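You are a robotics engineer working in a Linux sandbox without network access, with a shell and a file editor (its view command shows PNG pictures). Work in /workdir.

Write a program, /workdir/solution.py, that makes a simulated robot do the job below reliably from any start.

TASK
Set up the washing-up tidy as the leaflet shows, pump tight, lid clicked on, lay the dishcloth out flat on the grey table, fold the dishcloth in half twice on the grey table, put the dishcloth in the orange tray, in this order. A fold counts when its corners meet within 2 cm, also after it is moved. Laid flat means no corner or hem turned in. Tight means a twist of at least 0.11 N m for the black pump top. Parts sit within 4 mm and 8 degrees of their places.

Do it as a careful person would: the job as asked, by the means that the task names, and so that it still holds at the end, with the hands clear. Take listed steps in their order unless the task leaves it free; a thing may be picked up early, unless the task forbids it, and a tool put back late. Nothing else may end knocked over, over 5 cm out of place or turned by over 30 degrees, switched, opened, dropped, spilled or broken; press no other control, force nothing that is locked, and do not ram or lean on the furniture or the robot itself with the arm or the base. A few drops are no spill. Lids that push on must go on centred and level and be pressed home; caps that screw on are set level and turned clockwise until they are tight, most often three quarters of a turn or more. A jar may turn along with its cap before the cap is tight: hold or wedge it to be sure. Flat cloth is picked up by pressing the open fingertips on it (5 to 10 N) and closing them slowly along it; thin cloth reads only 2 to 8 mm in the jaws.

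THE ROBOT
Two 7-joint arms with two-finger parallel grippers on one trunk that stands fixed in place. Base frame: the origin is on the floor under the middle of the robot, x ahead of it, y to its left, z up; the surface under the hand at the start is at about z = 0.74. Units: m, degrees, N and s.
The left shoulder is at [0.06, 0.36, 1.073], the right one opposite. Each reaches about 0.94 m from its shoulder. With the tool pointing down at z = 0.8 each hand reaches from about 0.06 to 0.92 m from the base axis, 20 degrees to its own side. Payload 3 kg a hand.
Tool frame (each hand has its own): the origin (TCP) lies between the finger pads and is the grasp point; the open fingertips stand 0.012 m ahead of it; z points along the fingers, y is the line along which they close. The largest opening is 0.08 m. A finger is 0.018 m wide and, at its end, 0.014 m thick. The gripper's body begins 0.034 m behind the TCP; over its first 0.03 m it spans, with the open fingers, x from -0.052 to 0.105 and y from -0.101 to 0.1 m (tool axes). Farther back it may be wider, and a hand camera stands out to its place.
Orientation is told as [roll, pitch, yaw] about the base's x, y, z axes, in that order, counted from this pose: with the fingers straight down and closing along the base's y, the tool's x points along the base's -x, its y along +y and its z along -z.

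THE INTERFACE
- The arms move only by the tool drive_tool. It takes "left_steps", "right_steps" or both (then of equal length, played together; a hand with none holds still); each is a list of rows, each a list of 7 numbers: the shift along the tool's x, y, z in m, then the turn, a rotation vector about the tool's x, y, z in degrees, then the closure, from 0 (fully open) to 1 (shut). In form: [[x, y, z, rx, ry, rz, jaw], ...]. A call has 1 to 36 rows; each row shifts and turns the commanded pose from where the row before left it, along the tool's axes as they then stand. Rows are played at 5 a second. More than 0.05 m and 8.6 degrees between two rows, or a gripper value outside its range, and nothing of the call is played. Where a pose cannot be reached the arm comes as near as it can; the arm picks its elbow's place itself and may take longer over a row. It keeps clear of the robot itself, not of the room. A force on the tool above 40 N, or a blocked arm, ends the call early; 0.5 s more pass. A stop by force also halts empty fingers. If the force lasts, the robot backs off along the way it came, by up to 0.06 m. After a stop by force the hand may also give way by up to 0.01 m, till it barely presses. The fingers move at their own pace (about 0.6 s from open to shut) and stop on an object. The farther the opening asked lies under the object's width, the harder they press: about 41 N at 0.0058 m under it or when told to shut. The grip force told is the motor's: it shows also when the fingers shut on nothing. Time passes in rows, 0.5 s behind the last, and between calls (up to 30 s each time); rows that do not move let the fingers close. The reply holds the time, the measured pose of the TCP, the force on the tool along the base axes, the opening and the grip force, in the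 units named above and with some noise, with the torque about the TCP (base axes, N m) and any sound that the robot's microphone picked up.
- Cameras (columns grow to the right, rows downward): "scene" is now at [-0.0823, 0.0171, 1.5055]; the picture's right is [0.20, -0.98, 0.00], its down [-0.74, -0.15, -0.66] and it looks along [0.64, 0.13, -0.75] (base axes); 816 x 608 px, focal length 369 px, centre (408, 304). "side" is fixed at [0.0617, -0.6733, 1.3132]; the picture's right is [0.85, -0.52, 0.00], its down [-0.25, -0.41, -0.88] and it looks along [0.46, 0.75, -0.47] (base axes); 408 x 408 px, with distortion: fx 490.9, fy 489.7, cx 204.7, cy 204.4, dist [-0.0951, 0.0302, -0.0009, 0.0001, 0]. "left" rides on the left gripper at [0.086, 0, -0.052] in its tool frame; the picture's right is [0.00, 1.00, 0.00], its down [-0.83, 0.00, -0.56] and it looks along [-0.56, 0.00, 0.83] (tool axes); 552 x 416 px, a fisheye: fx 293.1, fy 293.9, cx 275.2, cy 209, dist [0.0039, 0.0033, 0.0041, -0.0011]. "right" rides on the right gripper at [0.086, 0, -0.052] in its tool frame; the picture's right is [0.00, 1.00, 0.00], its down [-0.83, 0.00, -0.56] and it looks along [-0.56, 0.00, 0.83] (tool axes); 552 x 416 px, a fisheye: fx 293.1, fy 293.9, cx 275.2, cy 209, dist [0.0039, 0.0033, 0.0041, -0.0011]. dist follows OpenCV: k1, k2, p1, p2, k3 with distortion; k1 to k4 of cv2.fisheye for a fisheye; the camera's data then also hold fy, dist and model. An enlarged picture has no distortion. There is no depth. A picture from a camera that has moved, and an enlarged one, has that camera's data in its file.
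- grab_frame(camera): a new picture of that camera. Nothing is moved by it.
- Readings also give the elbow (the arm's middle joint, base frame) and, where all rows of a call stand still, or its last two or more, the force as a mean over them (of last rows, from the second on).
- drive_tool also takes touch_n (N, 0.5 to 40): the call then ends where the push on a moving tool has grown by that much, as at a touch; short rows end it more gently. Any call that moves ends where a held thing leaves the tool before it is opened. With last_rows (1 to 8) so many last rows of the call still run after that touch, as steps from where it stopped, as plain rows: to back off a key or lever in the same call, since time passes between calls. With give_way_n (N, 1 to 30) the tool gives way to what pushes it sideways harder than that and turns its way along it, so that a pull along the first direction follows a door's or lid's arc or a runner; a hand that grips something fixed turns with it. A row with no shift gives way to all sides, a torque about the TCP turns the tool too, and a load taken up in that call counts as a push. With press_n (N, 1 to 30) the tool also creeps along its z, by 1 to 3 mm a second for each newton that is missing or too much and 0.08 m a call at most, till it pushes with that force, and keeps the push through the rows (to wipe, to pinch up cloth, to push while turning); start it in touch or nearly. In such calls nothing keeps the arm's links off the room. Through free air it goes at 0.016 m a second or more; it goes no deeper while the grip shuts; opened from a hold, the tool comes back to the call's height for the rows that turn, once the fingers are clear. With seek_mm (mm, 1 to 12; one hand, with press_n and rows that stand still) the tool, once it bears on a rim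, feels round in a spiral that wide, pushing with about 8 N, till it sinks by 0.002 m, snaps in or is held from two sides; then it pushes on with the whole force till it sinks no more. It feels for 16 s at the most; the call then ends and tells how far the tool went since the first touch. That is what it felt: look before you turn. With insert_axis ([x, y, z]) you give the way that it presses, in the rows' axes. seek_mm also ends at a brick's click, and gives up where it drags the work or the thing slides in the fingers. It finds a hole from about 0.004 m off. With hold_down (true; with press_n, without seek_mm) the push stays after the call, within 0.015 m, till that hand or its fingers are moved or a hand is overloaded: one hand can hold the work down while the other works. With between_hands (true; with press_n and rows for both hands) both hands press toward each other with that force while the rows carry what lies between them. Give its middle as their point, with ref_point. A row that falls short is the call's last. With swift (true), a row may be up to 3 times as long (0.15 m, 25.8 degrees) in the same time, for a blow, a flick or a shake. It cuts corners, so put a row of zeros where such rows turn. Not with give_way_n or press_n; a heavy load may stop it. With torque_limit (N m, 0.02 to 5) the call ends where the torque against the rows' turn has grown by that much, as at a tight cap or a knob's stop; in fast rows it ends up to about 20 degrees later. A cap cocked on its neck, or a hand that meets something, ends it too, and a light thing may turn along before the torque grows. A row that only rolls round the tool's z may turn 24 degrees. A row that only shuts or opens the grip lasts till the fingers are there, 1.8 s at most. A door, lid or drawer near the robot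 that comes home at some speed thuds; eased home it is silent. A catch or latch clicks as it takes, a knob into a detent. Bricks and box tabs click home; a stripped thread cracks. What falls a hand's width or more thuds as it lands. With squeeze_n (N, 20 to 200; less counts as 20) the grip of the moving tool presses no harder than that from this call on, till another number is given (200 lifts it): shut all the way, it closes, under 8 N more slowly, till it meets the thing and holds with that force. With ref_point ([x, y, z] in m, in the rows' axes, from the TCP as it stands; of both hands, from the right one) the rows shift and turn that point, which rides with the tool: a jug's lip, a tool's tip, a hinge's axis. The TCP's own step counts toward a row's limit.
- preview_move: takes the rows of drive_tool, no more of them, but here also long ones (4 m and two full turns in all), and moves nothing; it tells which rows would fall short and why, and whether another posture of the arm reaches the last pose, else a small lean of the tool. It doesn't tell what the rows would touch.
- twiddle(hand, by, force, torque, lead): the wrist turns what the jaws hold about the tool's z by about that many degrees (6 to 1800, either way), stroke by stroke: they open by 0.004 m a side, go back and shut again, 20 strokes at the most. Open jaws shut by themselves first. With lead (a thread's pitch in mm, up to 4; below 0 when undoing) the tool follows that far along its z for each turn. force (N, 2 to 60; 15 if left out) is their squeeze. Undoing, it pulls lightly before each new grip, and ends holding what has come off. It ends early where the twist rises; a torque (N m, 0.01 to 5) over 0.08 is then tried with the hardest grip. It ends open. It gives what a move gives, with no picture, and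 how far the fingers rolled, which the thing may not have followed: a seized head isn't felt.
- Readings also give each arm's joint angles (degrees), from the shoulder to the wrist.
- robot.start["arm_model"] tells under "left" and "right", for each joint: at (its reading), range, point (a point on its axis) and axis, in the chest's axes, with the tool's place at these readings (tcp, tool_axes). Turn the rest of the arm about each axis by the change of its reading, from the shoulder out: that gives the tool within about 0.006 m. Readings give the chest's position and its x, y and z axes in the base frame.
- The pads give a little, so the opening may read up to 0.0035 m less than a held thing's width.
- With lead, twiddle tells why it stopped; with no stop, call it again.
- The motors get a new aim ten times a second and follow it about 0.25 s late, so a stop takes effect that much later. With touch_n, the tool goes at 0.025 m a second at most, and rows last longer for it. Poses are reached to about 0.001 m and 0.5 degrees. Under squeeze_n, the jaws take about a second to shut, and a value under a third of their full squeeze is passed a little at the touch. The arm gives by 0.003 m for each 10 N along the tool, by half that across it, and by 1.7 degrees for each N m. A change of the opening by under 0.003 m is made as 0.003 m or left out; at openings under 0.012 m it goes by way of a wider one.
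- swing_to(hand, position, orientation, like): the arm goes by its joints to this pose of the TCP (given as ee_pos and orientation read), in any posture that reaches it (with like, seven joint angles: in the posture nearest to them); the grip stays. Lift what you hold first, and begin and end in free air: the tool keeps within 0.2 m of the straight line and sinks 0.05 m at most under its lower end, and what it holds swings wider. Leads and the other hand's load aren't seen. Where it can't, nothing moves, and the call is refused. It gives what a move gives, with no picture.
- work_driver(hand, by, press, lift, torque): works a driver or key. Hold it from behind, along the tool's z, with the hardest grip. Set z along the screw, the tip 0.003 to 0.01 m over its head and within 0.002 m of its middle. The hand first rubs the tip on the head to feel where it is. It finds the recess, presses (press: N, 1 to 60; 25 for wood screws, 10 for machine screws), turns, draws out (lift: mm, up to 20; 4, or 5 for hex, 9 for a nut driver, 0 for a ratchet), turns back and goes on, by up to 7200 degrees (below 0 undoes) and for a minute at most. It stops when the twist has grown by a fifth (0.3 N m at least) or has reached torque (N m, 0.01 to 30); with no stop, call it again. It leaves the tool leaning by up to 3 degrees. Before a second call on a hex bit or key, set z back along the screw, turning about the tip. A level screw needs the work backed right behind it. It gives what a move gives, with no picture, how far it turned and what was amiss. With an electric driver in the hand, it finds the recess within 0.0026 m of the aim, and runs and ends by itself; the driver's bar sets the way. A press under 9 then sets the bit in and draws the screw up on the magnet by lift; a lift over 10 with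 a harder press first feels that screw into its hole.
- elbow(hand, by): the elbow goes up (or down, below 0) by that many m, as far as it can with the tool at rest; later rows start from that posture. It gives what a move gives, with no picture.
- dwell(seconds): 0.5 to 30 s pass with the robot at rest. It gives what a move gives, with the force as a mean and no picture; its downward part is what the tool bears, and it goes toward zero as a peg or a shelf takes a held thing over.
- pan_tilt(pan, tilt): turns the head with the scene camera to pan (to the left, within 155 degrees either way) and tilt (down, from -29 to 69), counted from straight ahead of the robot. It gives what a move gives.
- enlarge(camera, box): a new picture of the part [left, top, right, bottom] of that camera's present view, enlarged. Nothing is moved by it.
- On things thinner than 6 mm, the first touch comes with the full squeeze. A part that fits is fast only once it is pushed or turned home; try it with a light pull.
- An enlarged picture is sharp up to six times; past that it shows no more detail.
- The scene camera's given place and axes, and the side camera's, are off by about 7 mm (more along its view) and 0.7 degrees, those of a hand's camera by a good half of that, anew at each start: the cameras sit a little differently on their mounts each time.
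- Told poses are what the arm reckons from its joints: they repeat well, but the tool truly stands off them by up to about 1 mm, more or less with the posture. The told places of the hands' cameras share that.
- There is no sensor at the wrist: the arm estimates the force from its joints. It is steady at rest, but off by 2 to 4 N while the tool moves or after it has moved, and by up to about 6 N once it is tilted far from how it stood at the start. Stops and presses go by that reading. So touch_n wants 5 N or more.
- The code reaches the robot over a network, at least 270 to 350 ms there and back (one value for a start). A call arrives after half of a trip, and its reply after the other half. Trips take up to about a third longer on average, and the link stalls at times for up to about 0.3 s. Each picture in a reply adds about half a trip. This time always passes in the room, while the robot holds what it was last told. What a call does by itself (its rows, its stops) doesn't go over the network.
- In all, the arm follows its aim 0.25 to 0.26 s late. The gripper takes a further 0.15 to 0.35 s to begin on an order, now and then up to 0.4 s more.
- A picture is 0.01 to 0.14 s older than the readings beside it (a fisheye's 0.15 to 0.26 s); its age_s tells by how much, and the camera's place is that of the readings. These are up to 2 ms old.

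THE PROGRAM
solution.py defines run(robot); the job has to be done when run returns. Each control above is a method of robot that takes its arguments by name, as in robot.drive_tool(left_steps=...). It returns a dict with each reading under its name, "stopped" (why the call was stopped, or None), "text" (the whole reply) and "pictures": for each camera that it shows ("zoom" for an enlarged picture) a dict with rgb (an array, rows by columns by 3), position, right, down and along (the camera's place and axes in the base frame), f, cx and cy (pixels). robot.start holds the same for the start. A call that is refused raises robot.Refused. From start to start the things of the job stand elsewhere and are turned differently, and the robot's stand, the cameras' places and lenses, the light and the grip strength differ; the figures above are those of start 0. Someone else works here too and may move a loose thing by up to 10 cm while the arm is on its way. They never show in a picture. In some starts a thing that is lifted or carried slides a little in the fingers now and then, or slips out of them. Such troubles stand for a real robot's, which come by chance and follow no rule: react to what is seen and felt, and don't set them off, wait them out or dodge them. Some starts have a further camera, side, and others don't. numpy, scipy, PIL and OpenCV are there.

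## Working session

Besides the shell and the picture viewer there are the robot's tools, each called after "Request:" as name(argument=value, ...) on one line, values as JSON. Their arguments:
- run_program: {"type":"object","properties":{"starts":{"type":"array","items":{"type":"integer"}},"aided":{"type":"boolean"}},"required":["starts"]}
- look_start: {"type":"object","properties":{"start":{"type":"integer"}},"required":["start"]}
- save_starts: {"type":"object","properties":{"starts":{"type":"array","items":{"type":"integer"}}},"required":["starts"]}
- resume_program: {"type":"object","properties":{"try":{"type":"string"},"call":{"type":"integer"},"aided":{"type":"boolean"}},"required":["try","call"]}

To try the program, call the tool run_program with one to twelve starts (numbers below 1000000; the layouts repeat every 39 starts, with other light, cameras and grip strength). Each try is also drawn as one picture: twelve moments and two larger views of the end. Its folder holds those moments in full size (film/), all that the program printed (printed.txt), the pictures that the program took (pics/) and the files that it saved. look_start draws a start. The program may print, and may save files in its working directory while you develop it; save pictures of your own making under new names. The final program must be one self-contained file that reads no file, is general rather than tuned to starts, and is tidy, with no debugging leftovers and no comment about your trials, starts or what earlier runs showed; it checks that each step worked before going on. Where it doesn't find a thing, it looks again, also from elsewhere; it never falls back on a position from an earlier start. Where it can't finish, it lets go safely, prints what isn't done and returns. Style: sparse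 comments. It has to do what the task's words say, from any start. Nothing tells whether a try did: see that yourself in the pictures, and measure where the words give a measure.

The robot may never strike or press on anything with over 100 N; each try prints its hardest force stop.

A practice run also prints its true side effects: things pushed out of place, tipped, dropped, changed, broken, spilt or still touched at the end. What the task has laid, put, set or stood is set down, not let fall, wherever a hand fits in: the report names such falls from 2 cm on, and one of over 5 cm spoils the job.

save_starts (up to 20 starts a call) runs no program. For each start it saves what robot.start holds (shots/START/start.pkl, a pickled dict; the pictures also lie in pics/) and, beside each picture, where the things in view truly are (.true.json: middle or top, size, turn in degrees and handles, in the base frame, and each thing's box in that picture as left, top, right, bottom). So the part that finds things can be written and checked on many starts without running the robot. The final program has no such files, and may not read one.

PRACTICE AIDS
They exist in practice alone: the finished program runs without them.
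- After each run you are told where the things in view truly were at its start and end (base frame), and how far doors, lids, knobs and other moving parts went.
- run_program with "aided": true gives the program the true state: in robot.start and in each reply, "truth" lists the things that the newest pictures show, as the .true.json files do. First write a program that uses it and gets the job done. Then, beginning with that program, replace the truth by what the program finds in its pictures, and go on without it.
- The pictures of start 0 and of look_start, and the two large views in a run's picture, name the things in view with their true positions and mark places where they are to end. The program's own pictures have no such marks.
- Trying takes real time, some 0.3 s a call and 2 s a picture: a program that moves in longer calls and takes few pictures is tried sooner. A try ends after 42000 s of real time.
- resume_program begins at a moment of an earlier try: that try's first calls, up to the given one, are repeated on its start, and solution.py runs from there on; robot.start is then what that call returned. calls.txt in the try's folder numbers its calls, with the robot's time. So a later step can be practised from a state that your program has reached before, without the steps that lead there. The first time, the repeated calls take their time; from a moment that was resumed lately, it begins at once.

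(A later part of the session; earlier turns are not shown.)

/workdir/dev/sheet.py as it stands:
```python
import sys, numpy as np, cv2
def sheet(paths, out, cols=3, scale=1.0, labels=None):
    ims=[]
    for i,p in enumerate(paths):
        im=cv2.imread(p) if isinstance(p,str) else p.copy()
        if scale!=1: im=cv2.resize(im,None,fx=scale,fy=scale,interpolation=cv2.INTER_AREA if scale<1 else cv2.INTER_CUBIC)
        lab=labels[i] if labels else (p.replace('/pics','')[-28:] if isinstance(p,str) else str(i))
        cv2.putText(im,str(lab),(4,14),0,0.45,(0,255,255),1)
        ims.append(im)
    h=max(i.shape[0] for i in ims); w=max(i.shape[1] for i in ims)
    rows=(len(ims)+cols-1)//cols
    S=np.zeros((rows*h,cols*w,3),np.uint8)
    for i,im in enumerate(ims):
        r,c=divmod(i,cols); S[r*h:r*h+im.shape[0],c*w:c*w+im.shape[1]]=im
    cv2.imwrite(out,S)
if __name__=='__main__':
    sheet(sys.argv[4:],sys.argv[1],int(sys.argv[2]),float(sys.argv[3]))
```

Request:
run_program(starts=[11,9,0,10,12,15,16,19,14,7,4,17], aided=true)

```text
start 11: the program ran to its end; ended at 38 s after 22 calls; force stops 0; side effects: none; picture: runs/013_start11/film.png
truly, at the start (base frame, m): tidy base middle [0.609, 0.369, 0.751], turned -91.0 degrees; brown soap bottle middle [0.507, 0.394, 0.789], turned -85.0 degrees; brush dish middle [0.416, 0.358, 0.754], turned -128.0 degrees; steel tin middle [0.421, 0.494, 0.777], turned 167.0 degrees; round pot brush middle [0.406, 0.275, 0.772], turned -96.0 degrees; black pump top middle [0.715, 0.353, 0.754], turned -38.0 degrees; wooden tin lid middle [0.334, 0.202, 0.748], turned -119.0 degrees; dishcloth middle [0.558, 0.041, 0.758], its own corners [[0.535, 0.049, 0.741], [0.5, 0.018, 0.761], [0.539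, -0.05, 0.741], [0.661, 0.136, 0.741]], 29% lying open; grey table top [0.648, 0.09, 0.74], turned -90.0 degrees; tray top [0.512, -0.226, 0.744], turned -94.0 degrees; orange tray middle [0.512, -0.226, 0.751], turned -94.0 degrees; pump block middle [0.523, 0.269, 0.768], turned -87.0 degrees
truly, at the end (base frame, m): tidy base middle [0.609, 0.369, 0.751], turned -91.0 degrees; brown soap bottle middle [0.507, 0.394, 0.789], turned -85.0 degrees; brush dish middle [0.416, 0.358, 0.754], turned -128.0 degrees; steel tin middle [0.421, 0.494, 0.777], turned 167.0 degrees; round pot brush middle [0.406, 0.275, 0.772], turned -96.0 degrees; black pump top middle [0.715, 0.353, 0.754], turned -38.0 degrees; wooden tin lid middle [0.334, 0.202, 0.748], turned -119.0 degrees; dishcloth middle [0.558, 0.041, 0.758], its own corners [[0.535, 0.049, 0.741], [0.5, 0.018, 0.761], [0.539, -0.05, 0.741], [0.661, 0.136, 0.741]], 29% lying open; grey table top [0.648, 0.09, 0.74], turned -90.0 degrees; tray top [0.865, -0.236, 0.744], turned -90.0 degrees; pump block middle [0.523, 0.269, 0.768], turned -87.0 degrees; orange tray middle [0.865, -0.236, 0.751], turned -90.0 degrees; tidy leaflet middle [0.871, 0.299, 0.873], turned -90.0 degrees
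TROUBLE there is no free way for the left arm

start 9: the program ran to its end; ended at 220 s after 107 calls; force stops 0; side effects: none; picture: runs/013_start9/film.png
truly, at the start (base frame, m): tidy base middle [0.793, 0.359, 0.751], turned 101.0 degrees; brown soap bottle middle [0.576, 0.506, 0.789], turned 75.0 degrees; brush dish middle [0.509, 0.406, 0.754], turned 81.0 degrees; steel tin middle [0.613, 0.214, 0.777], turned 105.0 degrees; round pot brush middle [0.501, 0.482, 0.772], turned 8.0 degrees; black pump top middle [0.703, 0.486, 0.761], turned 25.0 degrees; wooden tin lid middle [0.539, 0.315, 0.748], turned -16.0 degrees; dishcloth middle [0.678, -0.014, 0.757], its own corners [[0.653, -0.008, 0.741], [0.63, -0.069, 0.749], [0.662, -0.104, 0.741], [0.769, 0.093, 0.751]], 28% lying open; grey table top [0.748, 0.09, 0.74], turned -90.0 degrees; tray top [0.659, -0.225, 0.744], turned -87.0 degrees; pump block middle [0.61, 0.397, 0.768], turned -68.0 degrees; orange tray middle [0.659, -0.225, 0.751], turned -87.0 degrees
truly, at the end (base frame, m): tidy base middle [0.793, 0.359, 0.751], turned 101.0 degrees; brown soap bottle middle [0.576, 0.506, 0.789], turned 75.0 degrees; brush dish middle [0.509, 0.406, 0.754], turned 81.0 degrees; steel tin middle [0.613, 0.214, 0.777], turned 105.0 degrees; round pot brush middle [0.501, 0.482, 0.772], turned 8.0 degrees; black pump top middle [0.703, 0.486, 0.761], turned 25.0 degrees; wooden tin lid middle [0.539, 0.315, 0.748], turned -16.0 degrees; dishcloth middle [0.52, -0.055, 0.743], its own corners [[0.651, 0.108, 0.742], [0.44, 0.082, 0.742], [0.457, -0.218, 0.747], [0.61, -0.208, 0.741]], 76% lying open; grey table top [0.748, 0.09, 0.74], turned -90.0 degrees; tray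 top [0.945, -0.236, 0.744], turned -90.0 degrees; pump block middle [0.61, 0.397, 0.768], turned -68.0 degrees

start 0: the program crashed; ended at 254 s after 112 calls; force stops 0; side effects: none; picture: runs/013_start0/film.png
truly, at the start (base frame, m): tidy base middle [0.737, 0.398, 0.751], turned 91.0 degrees; brown soap bottle middle [0.527, 0.503, 0.789], turned 24.0 degrees; brush dish middle [0.478, 0.295, 0.754], turned 95.0 degrees; steel tin middle [0.61, 0.525, 0.777], turned -11.0 degrees; round pot brush middle [0.485, 0.383, 0.772], turned 107.0 degrees; black pump top middle [0.606, 0.327, 0.754], turned -64.0 degrees; wooden tin lid middle [0.639, 0.242, 0.748], turned -25.0 degrees; dishcloth middle [0.654, 0.066, 0.756], its own corners [[0.624, 0.073, 0.741], [0.607, 0.003, 0.748], [0.685, -0.021, 0.741], [0.691, 0.191, 0.741]], 28% lying open; grey table top [0.748, 0.14, 0.74], turned -90.0 degrees; tray top [0.556, -0.181, 0.744], turned -96.0 degrees; pump block middle [0.589, 0.422, 0.768], turned -72.0 degrees; orange tray middle [0.556, -0.181, 0.751], turned -96.0 degrees
truly, at the end (base frame, m): tidy base middle [0.737, 0.398, 0.751], turned 91.0 degrees; brown soap bottle middle [0.527, 0.503, 0.789], turned 24.0 degrees; brush dish middle [0.478, 0.295, 0.754], turned 95.0 degrees; steel tin middle [0.61, 0.525, 0.777], turned -11.0 degrees; round pot brush middle [0.485, 0.383, 0.772], turned 107.0 degrees; black pump top middle [0.606, 0.327, 0.754], turned -64.0 degrees; wooden tin lid middle [0.639, 0.242, 0.748], turned -25.0 degrees; dishcloth middle [0.653, -0.069, 0.745], its own corners [[0.796, -0.187, 0.761], [0.762, -0.144, 0.766], [0.57, 0.091, 0.741], [0.503, -0.129, 0.741]], 65% lying open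; grey table top [0.748, 0.14, 0.74], turned -90.0 degrees; tray top [0.944, -0.184, 0.744], turned -90.0 degrees; pump block middle [0.589, 0.422, 0.768], turned -72.0 degrees
Traceback (most recent call last):
  File "solution.py", line 985, in run
    if not job.fold(rect[A], rect[B], geometry, drop + 0.004, arch, single):
           ~~~~~~~~^^^^^^^^^^^^^^^^^^^^^^^^^^^^^^^^^^^^^^^^^^^^^^^^^^^^^^^^
  File "solution.py", line 918, in fold
    held = self.pinch(pinches, stations)
  File "solution.py", line 803, in pinch
    hand.swing([stations[hand]], self.solids())
                ~~~~~~~~^^^^^^
TypeError: 'NoneType' object is not subscriptable

start 10: the program ran to its end; ended at 34 s after 18 calls; force stops 0; side effects: none; picture: runs/013_start10/film.png
truly, at the start (base frame, m): tidy base middle [0.68, 0.413, 0.751], turned -90.0 degrees; brown soap bottle middle [0.567, 0.46, 0.789], turned 0.0 degrees; brush dish middle [0.511, 0.246, 0.754], turned -95.0 degrees; steel tin middle [0.5, 0.352, 0.777], turned -94.0 degrees; round pot brush middle [0.474, 0.457, 0.772], turned -112.0 degrees; black pump top middle [0.57, 0.336, 0.791], turned -66.0 degrees; wooden tin lid middle [0.333, 0.266, 0.748], turned -1.0 degrees; dishcloth middle [0.57, 0.122, 0.756], its own corners [[0.524, 0.119, 0.741], [0.516, 0.036, 0.773], [0.576, 0.04, 0.741], [0.58, 0.194, 0.751]], 30% lying open; grey table top [0.648, 0.14, 0.74], turned -90.0 degrees; tray top [0.569, -0.138, 0.744], turned -90.0 degrees; orange tray middle [0.569, -0.138, 0.751], turned -90.0 degrees; pump block middle [0.578, 0.339, 0.768], turned -66.0 degrees
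truly, at the end (base frame, m): tidy base middle [0.68, 0.413, 0.751], turned -90.0 degrees; brown soap bottle middle [0.567, 0.46, 0.789], turned 0.0 degrees; brush dish middle [0.511, 0.246, 0.754], turned -95.0 degrees; steel tin middle [0.5, 0.352, 0.777], turned -94.0 degrees; round pot brush middle [0.474, 0.457, 0.772], turned -112.0 degrees; black pump top middle [0.57, 0.336, 0.791], turned -66.0 degrees; wooden tin lid middle [0.333, 0.266, 0.748], turned -1.0 degrees; dishcloth middle [0.57, 0.122, 0.756], its own corners [[0.524, 0.119, 0.741], [0.516, 0.036, 0.773], [0.576, 0.04, 0.741], [0.58, 0.194, 0.751]], 30% lying open; grey table top [0.648, 0.14, 0.74], turned -90.0 degrees; tray top [0.865, -0.184, 0.744], turned -90.0 degrees; pump block middle [0.578, 0.339, 0.768], turned -66.0 degrees; orange tray middle [0.865, -0.184, 0.751], turned -90.0 degrees; tidy leaflet middle [0.876, 0.314, 0.873], turned -95.0 degrees
TROUBLE there is no free way for the left arm

start 12: the program ran to its end; ended at 219 s after 97 calls; force stops 0; side effects: none; picture: runs/013_start12/film.png
truly, at the start (base frame, m): tidy base middle [0.853, 0.324, 0.751], turned -102.0 degrees; brown soap bottle middle [0.731, 0.196, 0.789], turned -6.0 degrees; brush dish middle [0.604, 0.437, 0.754], turned -142.0 degrees; steel tin middle [0.695, 0.278, 0.777], turned 84.0 degrees; round pot brush middle [0.512, 0.339, 0.772], turned 118.0 degrees; black pump top middle [0.479, 0.454, 0.754], turned 133.0 degrees; wooden tin lid middle [0.7, 0.418, 0.748], turned 18.0 degrees; dishcloth middle [0.739, 0.025, 0.761], its own corners [[0.711, 0.038, 0.741], [0.708, -0.05, 0.765], [0.737, -0.059, 0.76], [0.767, 0.116, 0.745]], 20% lying open; grey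 table top [0.798, 0.09, 0.74], turned -90.0 degrees; tray top [0.66, -0.208, 0.744], turned -94.0 degrees; pump block middle [0.561, 0.242, 0.768], turned -108.0 degrees; orange tray middle [0.66, -0.208, 0.751], turned -94.0 degrees
truly, at the end (base frame, m): tidy base middle [0.853, 0.324, 0.751], turned -102.0 degrees; brown soap bottle middle [0.731, 0.196, 0.789], turned -6.0 degrees; brush dish middle [0.604, 0.437, 0.754], turned -142.0 degrees; steel tin middle [0.695, 0.278, 0.777], turned 84.0 degrees; round pot brush middle [0.512, 0.339, 0.772], turned 118.0 degrees; black pump top middle [0.479, 0.454, 0.754], turned 133.0 degrees; wooden tin lid middle [0.7, 0.418, 0.748], turned 18.0 degrees; dishcloth middle [0.671, -0.153, 0.756], its own corners [[0.682, -0.045, 0.741], [0.66, -0.216, 0.746], [0.63, -0.091, 0.76], [0.629, -0.064, 0.741]], 22% lying open; grey table top [0.798, 0.09, 0.74], turned -90.0 degrees; tray top [0.945, -0.234, 0.744], turned -90.0 degrees; pump block middle [0.561, 0.242, 0.768], turned -108.0 degrees

start 15: the program ran to its end; ended at 116 s after 55 calls; force stops 0; side effects: none; picture: runs/013_start15/film.png
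truly, at the start (base frame, m): tidy base middle [0.658, 0.422, 0.751], turned 93.0 degrees; brown soap bottle middle [0.677, 0.209, 0.789], turned 122.0 degrees; brush dish middle [0.359, 0.453, 0.754], turned -62.0 degrees; steel tin middle [0.353, 0.243, 0.777], turned -118.0 degrees; round pot brush middle [0.458, 0.33, 0.772], turned 173.0 degrees; black pump top middle [0.531, 0.362, 0.791], turned -72.0 degrees; wooden tin lid middle [0.568, 0.229, 0.748], turned -129.0 degrees; dishcloth middle [0.588, -0.006, 0.758], its own corners [[0.544, 0.007, 0.741], [0.516, -0.059, 0.758], [0.601, -0.106, 0.745], [0.689, 0.097, 0.741]], 32% lying open; grey table top [0.648, 0.09, 0.74], turned -90.0 degrees; tray top [0.559, -0.179, 0.744], turned -90.0 degrees; pump block middle [0.54, 0.365, 0.768], turned -72.0 degrees; orange tray middle [0.559, -0.179, 0.751], turned -90.0 degrees
truly, at the end (base frame, m): tidy base middle [0.658, 0.422, 0.751], turned 93.0 degrees; brown soap bottle middle [0.677, 0.209, 0.789], turned 122.0 degrees; brush dish middle [0.359, 0.453, 0.754], turned -62.0 degrees; steel tin middle [0.353, 0.243, 0.777], turned -118.0 degrees; round pot brush middle [0.458, 0.33, 0.772], turned 173.0 degrees; black pump top middle [0.531, 0.362, 0.791], turned -72.0 degrees; wooden tin lid middle [0.568, 0.229, 0.748], turned -129.0 degrees; dishcloth middle [0.433, -0.078, 0.743], its own corners [[0.578, 0.072, 0.741], [0.36, 0.084, 0.744], [0.356, -0.21, 0.775], [0.54, -0.185, 0.744]], 76% lying open; grey table top [0.648, 0.09, 0.74], turned -90.0 degrees; pump block middle [0.54, 0.365, 0.768], turned -72.0 degrees; tidy leaflet middle [0.862, 0.232, 0.873], turned -93.0 degrees; orange tray middle [0.866, -0.236, 0.751], turned -90.0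 degrees
TROUBLE there is no free way for the left arm

start 16: the program ran to its end; ended at 74 s after 38 calls; force stops 0; side effects: none; picture: runs/013_start16/film.png
truly, at the start (base frame, m): tidy base middle [0.742, 0.347, 0.751], turned -70.0 degrees; brown soap bottle middle [0.582, 0.498, 0.789], turned 58.0 degrees; brush dish middle [0.457, 0.264, 0.754], turned 167.0 degrees; steel tin middle [0.615, 0.32, 0.777], turned -90.0 degrees; round pot brush middle [0.479, 0.463, 0.772], turned -144.0 degrees; black pump top middle [0.565, 0.393, 0.761], turned -52.0 degrees; wooden tin lid middle [0.592, 0.243, 0.748], turned 98.0 degrees; dishcloth middle [0.64, 0.069, 0.757], its own corners [[0.612, 0.088, 0.741], [0.564, 0.029, 0.75], [0.641, -0.039, 0.741], [0.744, 0.175, 0.741]], 32% lying open; grey table top [0.748, 0.14, 0.74], turned -90.0 degrees; tray top [0.7, -0.186, 0.744], turned -95.0 degrees; pump block middle [0.599, 0.407, 0.768], turned -84.0 degrees; orange tray middle [0.7, -0.186, 0.751], turned -95.0 degrees
truly, at the end (base frame, m): tidy base middle [0.742, 0.347, 0.751], turned -70.0 degrees; brown soap bottle middle [0.582, 0.498, 0.789], turned 58.0 degrees; brush dish middle [0.457, 0.264, 0.754], turned 167.0 degrees; steel tin middle [0.615, 0.32, 0.777], turned -90.0 degrees; round pot brush middle [0.479, 0.463, 0.772], turned -144.0 degrees; black pump top middle [0.565, 0.393, 0.761], turned -52.0 degrees; wooden tin lid middle [0.592, 0.243, 0.748], turned 98.0 degrees; dishcloth middle [0.643, -0.009, 0.741], its own corners [[0.487, 0.14, 0.741], [0.471, -0.133, 0.741], [0.797, -0.146, 0.741], [0.807, 0.111, 0.741]], 97% lying open; grey table top [0.748, 0.14, 0.74], turned -90.0 degrees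; tray top [0.945, -0.186, 0.744], turned -90.0 degrees; orange tray middle [0.945, -0.186, 0.751], turned -90.0 degrees; tidy leaflet middle [0.969, 0.248, 0.873], turned -91.0 degrees; pump block middle [0.599, 0.407, 0.768], turned -84.0 degrees
TROUBLE there is no free way for the left arm

start 19: the program ran to its end; ended at 221 s after 104 calls; force stops 0; side effects: none; picture: runs/013_start19/film.png
truly, at the start (base frame, m): tidy base middle [0.75, 0.345, 0.751], turned -110.0 degrees; brown soap bottle middle [0.526, 0.489, 0.789], turned -87.0 degrees; brush dish middle [0.713, 0.515, 0.754], turned 112.0 degrees; steel tin middle [0.456, 0.261, 0.777], turned -152.0 degrees; round pot brush middle [0.633, 0.554, 0.772], turned 79.0 degrees; black pump top middle [0.488, 0.369, 0.754], turned 131.0 degrees; wooden tin lid middle [0.456, 0.552, 0.748], turned -176.0 degrees; dishcloth middle [0.69, 0.056, 0.756], its own corners [[0.656, 0.072, 0.741], [0.611, 0.021, 0.771], [0.694, -0.015, 0.741], [0.739, 0.119, 0.756]], 29% lying open; grey table top [0.748, 0.14, 0.74], turned -90.0 degrees; tray top [0.598, -0.128, 0.744], turned -67.0 degrees; orange tray middle [0.598, -0.128, 0.751], turned -67.0 degrees; pump block middle [0.633, 0.401, 0.768], turned -87.0 degrees
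truly, at the end (base frame, m): tidy base middle [0.75, 0.345, 0.751], turned -110.0 degrees; brown soap bottle middle [0.526, 0.489, 0.789], turned -87.0 degrees; brush dish middle [0.713, 0.515, 0.754], turned 112.0 degrees; steel tin middle [0.456, 0.261, 0.777], turned -152.0 degrees; round pot brush middle [0.633, 0.554, 0.772], turned 79.0 degrees; black pump top middle [0.488, 0.369, 0.754], turned 131.0 degrees; wooden tin lid middle [0.456, 0.552, 0.748], turned -176.0 degrees; dishcloth middle [0.669, -0.074, 0.762], its own corners [[0.67, -0.088, 0.741], [0.671, -0.07, 0.745], [0.642, -0.111, 0.798], [0.638, -0.047, 0.774]], 17% lying open; grey table top [0.748, 0.14, 0.74], turned -90.0 degrees; tray top [0.945, -0.185, 0.744], turned -90.0 degrees; pump block middle [0.633, 0.401, 0.768], turned -87.0 degrees

start 14: the program crashed; ended at 74 s after 36 calls; force stops 0; side effects: none; picture: runs/013_start14/film.png
truly, at the start (base frame, m): tidy base middle [0.768, 0.286, 0.751], turned -75.0 degrees; brown soap bottle middle [0.517, 0.309, 0.789], turned 78.0 degrees; brush dish middle [0.696, 0.468, 0.754], turned 162.0 degrees; steel tin middle [0.546, 0.475, 0.777], turned 169.0 degrees; round pot brush middle [0.468, 0.216, 0.772], turned 176.0 degrees; black pump top middle [0.475, 0.383, 0.754], turned -86.0 degrees; wooden tin lid middle [0.635, 0.195, 0.748], turned 19.0 degrees; dishcloth middle [0.649, -0.004, 0.758], its own corners [[0.617, 0.012, 0.741], [0.582, -0.039, 0.753], [0.631, -0.091, 0.762], [0.767, 0.088, 0.741]], 29% lying open; grey table top [0.748, 0.09, 0.74], turned -90.0 degrees; tray top [0.542, -0.192, 0.744], turned -81.0 degrees; orange tray middle [0.542, -0.192, 0.751], turned -81.0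 degrees; pump block middle [0.633, 0.278, 0.768], turned -68.0 degrees
truly, at the end (base frame, m): tidy base middle [0.768, 0.286, 0.751], turned -75.0 degrees; brown soap bottle middle [0.517, 0.309, 0.789], turned 78.0 degrees; brush dish middle [0.696, 0.468, 0.754], turned 162.0 degrees; steel tin middle [0.546, 0.475, 0.777], turned 169.0 degrees; round pot brush middle [0.468, 0.216, 0.772], turned 176.0 degrees; black pump top middle [0.475, 0.383, 0.754], turned -86.0 degrees; wooden tin lid middle [0.635, 0.195, 0.748], turned 19.0 degrees; dishcloth middle [0.655, -0.069, 0.744], its own corners [[0.512, 0.047, 0.741], [0.526, -0.216, 0.741], [0.8, -0.206, 0.741], [0.801, 0.059, 0.741]], 86% lying open; grey table top [0.748, 0.09, 0.74], turned -90.0 degrees; tray top [0.944, -0.235, 0.744], turned -90.0 degrees; pump block middle [0.633, 0.278, 0.768], turned -68.0 degrees
Traceback (most recent call last):
  File "solution.py", line 962, in run
    job.spread([tips[best[1]], tips[best[2]]], away=k % 2 == 0)
    ~~~~~~~~~~^^^^^^^^^^^^^^^^^^^^^^^^^^^^^^^^^^^^^^^^^^^^^^^^^
  File "solution.py", line 880, in spread
    held = self.pinch(pinches, stations)
  File "solution.py", line 803, in pinch
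    hand.swing([stations[hand]], self.solids())
                ~~~~~~~~^^^^^^
TypeError: 'NoneType' object is not subscriptable

start 7: the program ran to its end; ended at 38 s after 21 calls; force stops 0; side effects: none; picture: runs/013_start7/film.png
truly, at the start (base frame, m): tidy base middle [0.7, 0.364, 0.751], turned -75.0 degrees; brown soap bottle middle [0.577, 0.483, 0.789], turned 6.0 degrees; brush dish middle [0.472, 0.481, 0.754], turned -88.0 degrees; steel tin middle [0.418, 0.559, 0.777], turned -31.0 degrees; round pot brush middle [0.426, 0.353, 0.772], turned -134.0 degrees; black pump top middle [0.541, 0.243, 0.754], turned -145.0 degrees; wooden tin lid middle [0.389, 0.453, 0.748], turned -166.0 degrees; dishcloth middle [0.634, 0.075, 0.758], its own corners [[0.61, 0.084, 0.741], [0.593, 0.035, 0.759], [0.62, -0.007, 0.748], [0.717, 0.128, 0.741]], 26% lying open; grey table top [0.698, 0.14, 0.74], turned -90.0 degrees; tray top [0.586, -0.132, 0.744], turned -70.0 degrees; pump block middle [0.507, 0.406, 0.768], turned -107.0 degrees; orange tray middle [0.586, -0.132, 0.751], turned -70.0 degrees
truly, at the end (base frame, m): tidy base middle [0.7, 0.364, 0.751], turned -75.0 degrees; brown soap bottle middle [0.577, 0.483, 0.789], turned 6.0 degrees; brush dish middle [0.472, 0.481, 0.754], turned -88.0 degrees; steel tin middle [0.418, 0.559, 0.777], turned -31.0 degrees; round pot brush middle [0.426, 0.353, 0.772], turned -134.0 degrees; black pump top middle [0.541, 0.243, 0.754], turned -145.0 degrees; wooden tin lid middle [0.389, 0.453, 0.748], turned -166.0 degrees; dishcloth middle [0.634, 0.075, 0.758], its own corners [[0.61, 0.084, 0.741], [0.593, 0.035, 0.759], [0.613, -0.009, 0.741], [0.717, 0.128,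 0.741]], 26% lying open; grey table top [0.698, 0.14, 0.74], turned -90.0 degrees; tray top [0.915, -0.185, 0.744], turned -90.0 degrees; pump block middle [0.507, 0.406, 0.768], turned -107.0 degrees; orange tray middle [0.915, -0.185, 0.751], turned -90.0 degrees; tidy leaflet middle [0.933, 0.344, 0.873], turned -88.0 degrees
TROUBLE there is no free way for the left arm

start 4: the program ran to its end; ended at 64 s after 31 calls; force stops 0; side effects: none; picture: runs/013_start4/film.png
truly, at the start (base frame, m): tidy base middle [0.759, 0.449, 0.751], turned 121.0 degrees; brown soap bottle middle [0.608, 0.539, 0.789], turned -74.0 degrees; brush dish middle [0.462, 0.564, 0.754], turned -55.0 degrees; steel tin middle [0.585, 0.318, 0.777], turned -85.0 degrees; round pot brush middle [0.533, 0.446, 0.772], turned -2.0 degrees; black pump top middle [0.434, 0.436, 0.754], turned -164.0 degrees; wooden tin lid middle [0.506, 0.298, 0.748], turned -26.0 degrees; dishcloth middle [0.666, 0.116, 0.757], its own corners [[0.64, 0.135, 0.741], [0.625, 0.034, 0.764], [0.656, 0.018, 0.752], [0.768, 0.213, 0.741]], 30% lying open; grey table top [0.748, 0.19, 0.74], turned -90.0 degrees; tray top [0.574, -0.051, 0.744], turned -97.0 degrees; orange tray middle [0.574, -0.051, 0.751], turned -97.0 degrees; pump block middle [0.624, 0.462, 0.768], turned -72.0 degrees
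truly, at the end (base frame, m): tidy base middle [0.759, 0.449, 0.751], turned 121.0 degrees; brown soap bottle middle [0.608, 0.539, 0.789], turned -74.0 degrees; brush dish middle [0.462, 0.564, 0.754], turned -55.0 degrees; steel tin middle [0.585, 0.318, 0.777], turned -85.0 degrees; round pot brush middle [0.533, 0.446, 0.772], turned -2.0 degrees; black pump top middle [0.434, 0.436, 0.754], turned -164.0 degrees; wooden tin lid middle [0.506, 0.298, 0.748], turned -26.0 degrees; dishcloth middle [0.709, -0.033, 0.757], its own corners [[0.672, -0.047, 0.741], [0.758, -0.026, 0.741], [0.794, -0.023, 0.741], [0.716, -0.027, 0.765]], 19% lying open; grey table top [0.748, 0.19, 0.74], turned -90.0 degrees; tray top [0.945, -0.135, 0.744], turned -90.0 degrees; orange tray middle [0.945, -0.135, 0.751], turned -90.0 degrees; pump block middle [0.624, 0.462, 0.768], turned -72.0 degrees
TROUBLE there is no free way for the left arm

start 17: the program ran to its end; ended at 36 s after 19 calls; force stops 0; side effects: none; picture: runs/013_start17/film.png
truly, at the start (base frame, m): tidy base middle [0.679, 0.396, 0.751], turned 104.0 degrees; brown soap bottle middle [0.528, 0.462, 0.789], turned -7.0 degrees; brush dish middle [0.318, 0.277, 0.754], turned -31.0 degrees; steel tin middle [0.395, 0.102, 0.777], turned -40.0 degrees; round pot brush middle [0.444, 0.361, 0.772], turned 146.0 degrees; black pump top middle [0.482, 0.205, 0.754], turned 92.0 degrees; wooden tin lid middle [0.649, 0.222, 0.748], turned -105.0 degrees; dishcloth middle [0.573, 0.032, 0.757], its own corners [[0.546, 0.046, 0.741], [0.51, -0.003, 0.765], [0.583, -0.063, 0.742], [0.655, 0.14, 0.744]], 30% lying open; grey table top [0.648, 0.09, 0.74], turned -90.0 degrees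; tray top [0.549, -0.167, 0.744], turned -94.0 degrees; pump block middle [0.557, 0.357, 0.768], turned -89.0 degrees; orange tray middle [0.549, -0.167, 0.751], turned -94.0 degrees
truly, at the end (base frame, m): tidy base middle [0.679, 0.396, 0.751], turned 104.0 degrees; brown soap bottle middle [0.528, 0.462, 0.789], turned -7.0 degrees; brush dish middle [0.318, 0.277, 0.754], turned -31.0 degrees; steel tin middle [0.395, 0.102, 0.777], turned -40.0 degrees; round pot brush middle [0.444, 0.361, 0.772], turned 146.0 degrees; black pump top middle [0.482, 0.205, 0.754], turned 92.0 degrees; wooden tin lid middle [0.649, 0.222, 0.748], turned -105.0 degrees; dishcloth middle [0.573, 0.032, 0.757], its own corners [[0.546, 0.046, 0.741], [0.51, -0.003, 0.765], [0.583, -0.063, 0.742], [0.655, 0.14, 0.744]], 30% lying open; grey table top [0.648, 0.09, 0.74], turned -90.0 degrees; tray top [0.866, -0.234, 0.744], turned -90.0 degrees; pump block middle [0.557, 0.357, 0.768], turned -89.0 degrees; orange tray middle [0.866, -0.234, 0.751], turned -90.0 degrees; tidy leaflet middle [0.879, 0.274, 0.873], turned -93.0 degrees
TROUBLE there is no free way for the left arm
```

```bash
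cd /workdir; python3 dev/sheet.py dev/v/a.png 6 0.5 runs/013_start9/top*.png runs/013_start0/top*.png runs/013_start12/top*.png runs/013_start19/top*.png runs/013_start15/top*.png runs/013_start16/top*.png runs/013_start14/top*.png runs/013_start4/top*.png; for s in 9 0 12 19 15 16 14 4; do echo "== $s"; grep -E "CLOTH pass|CLOTH last|tips|SPAN|RESULT|HELD|DRIFT|REFUSED|FOLD" runs/013_start$s/log.txt | sed -e 's/\[\[.*\]\]//' -e 's/np.float64//' | cut -c1-110 | tr '\n' ';'; echo; done
```

```text
== 9
CLOTH pass0  0.28 0.784 ;   tips [3, None, None, 2] ((3.5249111213326483), 3, 0);   SPAN 0.237;CLOTH pass1  0.79 0.769 ;   tips [0, None, None, 1] ((3.8628702999103632), 3, 0);   DRIFT right [ 28. 164.   5. -99.  -1. 116. -28.] [ 28.  55.   3.  22.  -2. 103. -21.];CLOTH pass2  0.2 0.808 ;   tips [0, None, None, None, None, None] ((0.9364004374068216), 2, 0);   SPAN 0.310;CLOTH pass3  0.59 0.776 ;   tips [3, None, None, None] ((1.0130500177437578), 1, 0);   SPAN 0.279;CLOTH pass4  0.71 0.77 ;   tips [1, None, None, 2] ((3.9954846544208964), 3, 0);   SPAN 0.284;CLOTH last  0.76 0.759 ;
== 0
CLOTH pass0  0.28 0.805 ;   tips [None, 3, None, None, None, 1, 2] ((3.7728619175344154), 6, 1);   DRIFT left [ 43. 156.  11. -91.  -5. 115.  13.] [ 25.  58.  27.  25. -24.  99.  18.];CLOTH pass1  0.23 0.799 ;   tips [None, None, None, None, 3, None] ((0.6992849480194543), 4, 0);   DRIFT left [  5.  33.  28. 156.  14. -36. -28.] [  88.   32.  -44.  141.  137.   22. -120.];CLOTH pass2  0.33 0.787 ;   tips [2, None, None, None, 3] ((0.8280424573322978), 4, 1);   SPAN 0.377;CLOTH pass3  0.36 0.774 ;   tips [None, 1, None, 0, None, None, None] ((2.9583736776797886), 3, 1);   SPAN 0.217;CLOTH pass4  0.9 0.767 ;   tips [1, 2, None, 3, 0] ((4.254177648430451), 1, 0);CLOTH last  0.95 0.76 ;   FOLD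 cost 33.3;   FOLD cost 2.7;   HELD [0.0023];RESULT fold1 1 (0, 0.026, 0.01, 0.018) 0.012 0.6 [0.055 0.23 ];   FOLD cost 99.0;
== 12
CLOTH pass0  0.2 0.819 ;   tips [None, 3, None, None, None, 1, 2, None, None] ((2.9406291660063695), 6, 1);   DRIFT left [ 35.  27.  -0. 132.   0.  21. -79.] [ 28.  60.   5.  32.  -4.  87. -83.];CLOTH pass1  0.27 0.805 ;   tips [None, 0, None, 1, None, None, 2] ((3.5182532545880414), 3, 1);   SPAN 0.252;CLOTH pass2  0.73 0.762 ;   tips [None, 3, 2, None] ((3.1957002008493682), 2, 1);   DRIFT left [ 34.  27.   1. 132.  -0.  21.  69.] [36. 58.  2. 26. -1. 96. 70.];CLOTH pass3  0.3 0.786 ;   tips [None, 0, None, 2, None, None, 1] ((3.584926461669748), 6, 3);   DRIFT left [ 35. 146.   0. -78.   0. 112.  88.] [39. 60. -0. 28.  1. 92. 91.];CLOTH pass4  0.31 0.788 ;   tips [None, 0, None, 2, None, None, 1] ((3.2898893106809), 6, 3);   DRIFT left [ 36. 146.   0. -78.  -0. 112. -56.] [ 38.  60.   3.  29.  -3.  91. -51.];CLOTH last  0.22 0.798 ;
== 19
CLOTH pass0  0.35 0.79 ;   tips [None, 3, None, None, None, 1, None, 2] ((3.272881687424847), 7, 1);   SPAN 0.212;CLOTH pass1  0.78 0.764 ;   tips [0, None, None, 1] ((3.8010881336445825), 3, 0);   DRIFT right [ 32. 160.   3. -95.  -1. 115. -19.] [ 31.  55.   3.  28.  -3.  98. -15.];CLOTH pass2  0.22 0.797 ;   tips [1, None, None, None, None] ((0.669151020010367), 2, 0);   DRIFT left [ 35. 157.   1. -91.  -0. 115. -68.] [ 28.  63.   3.  27.  -3.  90. -72.];CLOTH pass3  0.23 0.796 ;   tips [None, None, None, None, None, 0, 1, None] ((0.8570533125619575), 6, 2);   SPAN 0.207;CLOTH pass4  0.65 0.775 ;   tips [None, None, None, None, None, None, 1, 0, None] ((0.9971498040663027), 7, 2);   DRIFT left [  52.  160.   12.  -93.  -20.  108. -110.] [  32.   38.   13.   57.  -23.   83. -100.];CLOTH last  0.17 0.803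 ;
== 15
CLOTH pass0  0.38 0.796 ;   tips [3, None, None, None, None, 1, 2] ((3.8291085350328666), 6, 0);   SPAN 0.232;CLOTH pass1  0.89 0.761 ;   tips [0, None, 2, 1] ((4.355965835363813), 3, 2);   SPAN 0.288;CLOTH pass2  0.76 0.775 ;   tips [0, 1, None, None] ((3.734941914918087), 1, 0);   REFUSED it found no way there; nothing moved;
== 16
CLOTH pass0  0.32 0.81 ;   tips [3, None, None, None, None, 2] ((3.8269608271877575), 5, 0);   SPAN 0.221;CLOTH pass1  0.97 0.753 ;   tips [3, 0, 1, 2] ((4.500641168144446), 3, 2);   REFUSED it found no way there; nothing moved;
== 14
CLOTH pass0  0.31 0.808 ;   tips [3, None, None, None, None, 1, 2, None] ((3.8215234928838435), 6, 0);   SPAN 0.226;CLOTH pass1  0.86 0.772 ;   tips [3, 0, 1, None, 2] ((4.399063540130195), 4, 2);
== 4
CLOTH pass0  0.37 0.8 ;   tips [3, None, None, None, 1, 2] ((3.8503714345305333), 5, 0);   DRIFT left [ 29. 161.   1. -96.  -0. 115.  82.] [ 30.  56.  -0.  23.   0. 100.  84.];CLOTH pass1  0.19 0.795 ;   tips [2, None, None, None, None, None, None] ((0.7254073247848871), 4, 0);   REFUSED it found no way there; nothing moved;
```

View /workdir/dev/v/a.png

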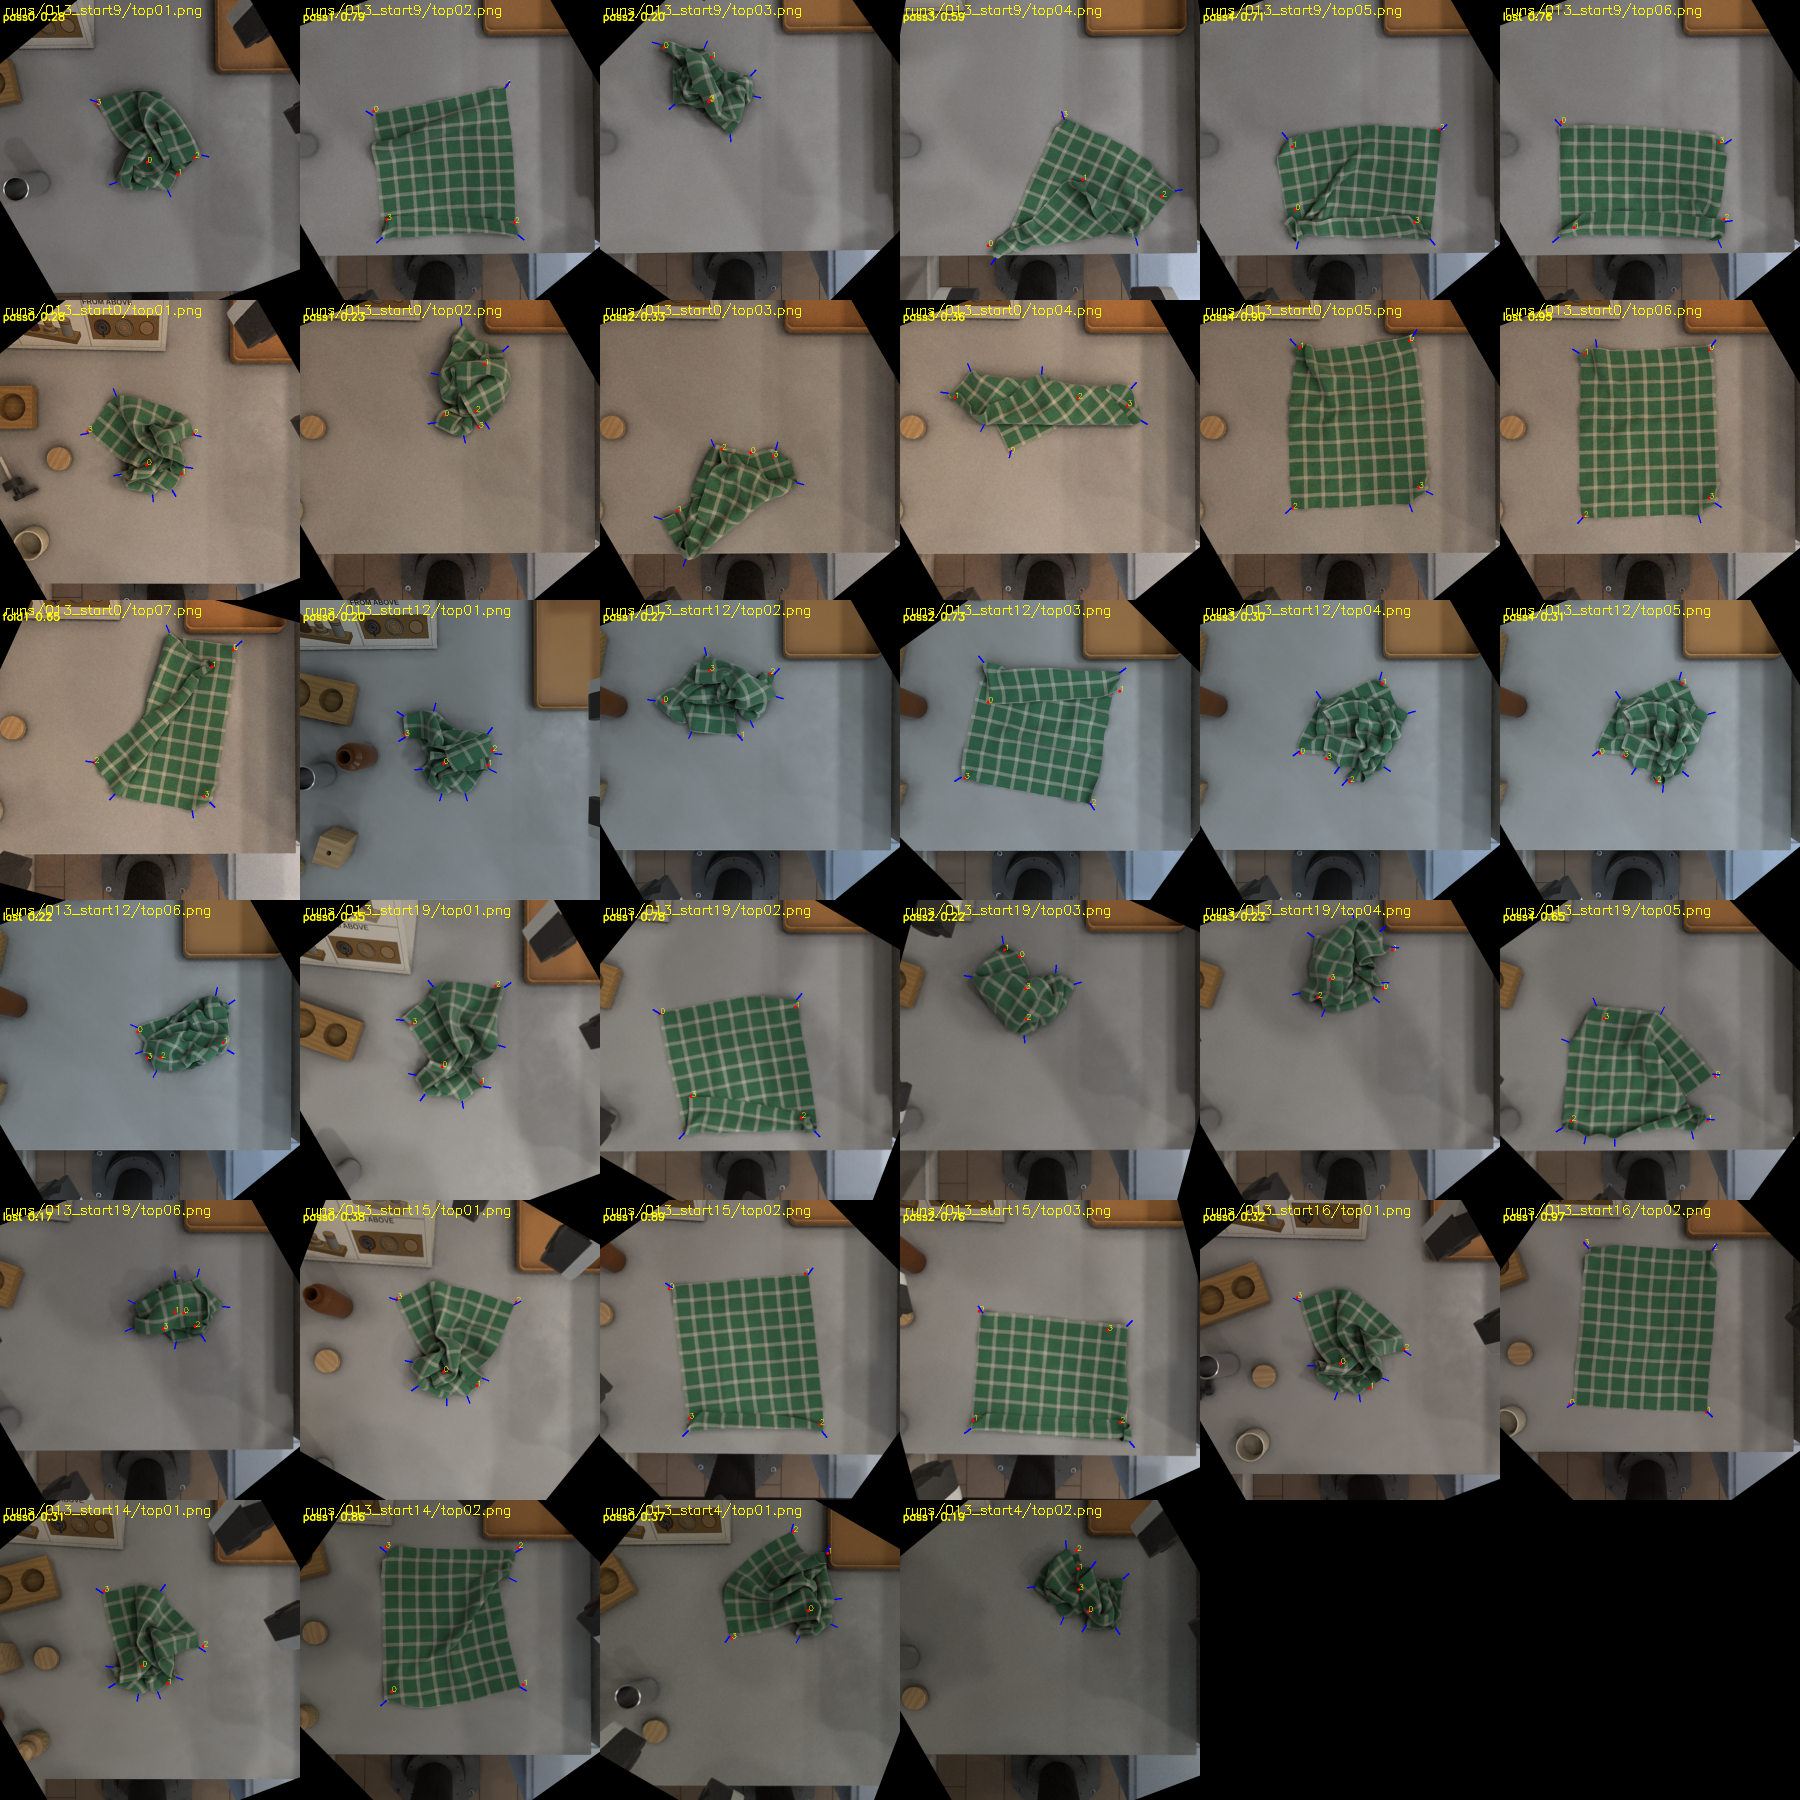

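```bash
cd /workdir; cat runs/013_start*/log.txt | grep -o "STOP:.*" | sed -e 's/[0-9.]\+/N/g' | cut -c1-150 | sort | uniq -c | sort -rn | head -12; sed -n '/pinch right/,/CLOTH pass1/p' runs/013_start16/log.txt | head -30 | sed -e 's/ T\[[^]]*\]//g' | cut -c1-260; grep "CLOTH pass1" runs/013_start16/log.txt;  grep "CLOTH last" runs/013_start0/log.txt
```

```text
     11 STOP:row N (left hand): touch 
      5 STOP:row N (right hand): touch 
      1 STOP:row N (left hand): the held thing left the tool 
   pinch right [ 0.6494 -0.0236  0.743 ] dir 55 (np.int64(0), 0) yaw -35 [30. 40. -1. 96.  1. 43. 64.]
  #17 t33.8 swing  L[0.729,0.1504,0.8308] o[0.0,0.3,-53.7] F[0.3,0.3,0.5] g0.0357  
   pinch left [0.7289 0.1507 0.743 ] dir -114 (np.int64(-30), 0) yaw -54 [ 17.  44.   1.  90.  -1.  47. -36.]
  #18 t35.2 drive[3]  L[0.7291,0.1505,0.7808] o[0.0,0.2,-53.7] F[-0.7,0.9,1.1] g0.0357 R[0.6495,-0.0231,0.7806] o[0.1,0.0,-35.0] F[-1.0,-0.5,0.6] g0.0357  
  #19 t-1.0 grab_ {'camera': 'left'}   
  #20 t-1.0 grab_ {'camera': 'right'}   
  #21 t37.9 drive[4]  L[0.7291,0.1505,0.7535] o[0.0,0.2,-53.7] F[0.0,-1.3,1.2] g0.0357 R[0.6494,-0.0233,0.7543] o[0.1,0.0,-35.0] F[-0.7,-0.5,0.1] g0.0357  
  #22 t40.5 drive[4] {'press_n': 7} L[0.73,0.1502,0.7532] o[0.1,-0.2,-53.6] F[-0.4,-1.1,6.5] g0.0024 R[0.6503,-0.0225,0.7545] o[0.0,-0.1,-35.0] F[-1.7,-0.6,8.1] g0.0075  {'mean force': [-1.23, -0.38, 6.79]}
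  #23 t45.2 drive[18]  L[0.4184,0.091,1.0984] o[-0.2,0.0,-29.6] F[-1.1,-1.2,0.0] g0.0024 R[0.4187,-0.102,1.0985] o[0.2,0.2,-10.5] F[-0.8,-1.2,0.4] g0.0024  
  #24 t46.9 drive[4] {'touch_n': 5} L[0.4202,0.105,1.1007] o[-0.1,0.0,-29.2] F[0.6,-2.8,-0.3] g0.0024 R[0.421,-0.1143,1.1001] o[0.2,0.3,-10.5] F[0.0,1.2,0.1] g0.0024  
  #25 t47.9 drive[1]  L[0.42,0.105,1.1006] o[-0.1,0.0,-29.2] F[0.3,-2.7,-0.2] g0.0024 R[0.4208,-0.114,1.1] o[-0.1,-0.4,-10.0] F[-0.4,0.0,-0.8] g0.0024  
  #26 t49.3 drive[29] {'touch_n': 5} L[0.4201,0.1056,1.1008] o[-0.2,0.0,-29.3] F[-0.6,-3.9,-0.4] g0.0024 R[0.4199,-0.1157,1.1004] o[0.0,-0.4,-9.9] F[-0.3,3.4,-1.2] g0.0024 STOP:row 3 (right hand): touch 
   SPAN 0.221
CLOTH hang [[0.411, 0.127, 0.801], [0.375, -0.133, 0.801], [0.439, -0.119, 1.082], [0.417, 0.119, 1.081]] 0.17 1.101 
  #27 t-1.0 enlar {'camera': 'scene', 'box': [300, 170, 620, 410]}   {'2.53 times; it has an f, cx and cy of its own': ''}
  #28 t54.7 drive[20]  L[0.7752,0.0911,0.7664] o[0.0,0.0,-29.2] F[-1.1,-3.1,0.6] g0.0024 R[0.7736,-0.131,0.7646] o[0.0,-0.2,-9.8] F[-0.6,4.2,0.5] g0.0024  
  #29 t56.5 drive[1]  L[0.7759,0.0934,0.7664] o[0.0,0.1,-29.1] F[-0.4,-0.2,-1.2] g0.0603 R[0.7739,-0.1318,0.7649] o[-0.3,-0.5,-10.2] F[-0.5,0.1,-0.3] g0.0594  
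  #30 t58.0 drive[3]  L[0.7758,0.0937,0.8391] o[0.0,0.1,-29.0] F[-1.3,-0.2,-1.2] g0.0603 R[0.7731,-0.132,0.8393] o[-0.4,-0.5,-10.2] F[-0.2,-0.2,1.1] g0.0594  
  #31 t61.7 swing  L[0.3995,0.3403,1.0798] o[0.0,0.0,0.1] F[0.0,-0.9,0.6] g0.0603  
  #32 t64.5 swing  R[0.6383,-0.0626,1.1085] o[0.0,21.8,-44.8] F[-0.5,-0.8,0.7] g0.0594  
  #33 t-1.0 enlar {'camera': 'right', 'box': [110, 0, 440, 295]}   {'1.20 times; it has an f, cx and cy of its own': ''}
CLOTH pass1 [[0.487, 0.14, 0.741], [0.471, -0.133, 0.741], [0.797, -0.146, 0.741], [0.807, 0.111, 0.741]] 0.97 0.753 
   pinch right [ 0.7803 -0.131   0.743 ] dir 140 (np.int64(-30), 0) yaw 20 [17. 55.  1. 70. -1. 55. -2.]
  #36 t72.4 swing  L[0.4217,0.194,1.0937] o[0.4,0.1,-11.8] F[0.0,0.9,-2.2] g0.0363  
  #37 t73.9 swing  L[0.4354,0.1042,1.0281] o[0.4,0.1,-23.1] F[-0.3,-0.4,-0.8] g0.0363  
   REFUSED it found no way there; nothing moved
TROUBLE there is no free way for the left arm
CLOTH pass1 [[0.487, 0.14, 0.741], [0.471, -0.133, 0.741], [0.797, -0.146, 0.741], [0.807, 0.111, 0.741]] 0.97 0.753 
CLOTH last [[0.796, -0.139, 0.76], [0.787, 0.111, 0.747], [0.462, 0.112, 0.741], [0.499, -0.139, 0.741]] 0.95 0.76 
```

```bash
cd /workdir; ls runs/013_start16/pics | grep png | tr '\n' ' '; python3 dev/sheet.py dev/v/a.png 3 0.75 $(ls runs/013_start16/pics/*.png | tail -6)
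```

```text
000_left.png 000_right.png 000_scene.png 000_side.png 003_scene.png 007_right.png 012_right.png 017_zoom.png 024_left.png 025_right.png 034_zoom.png 042_zoom.png 
```

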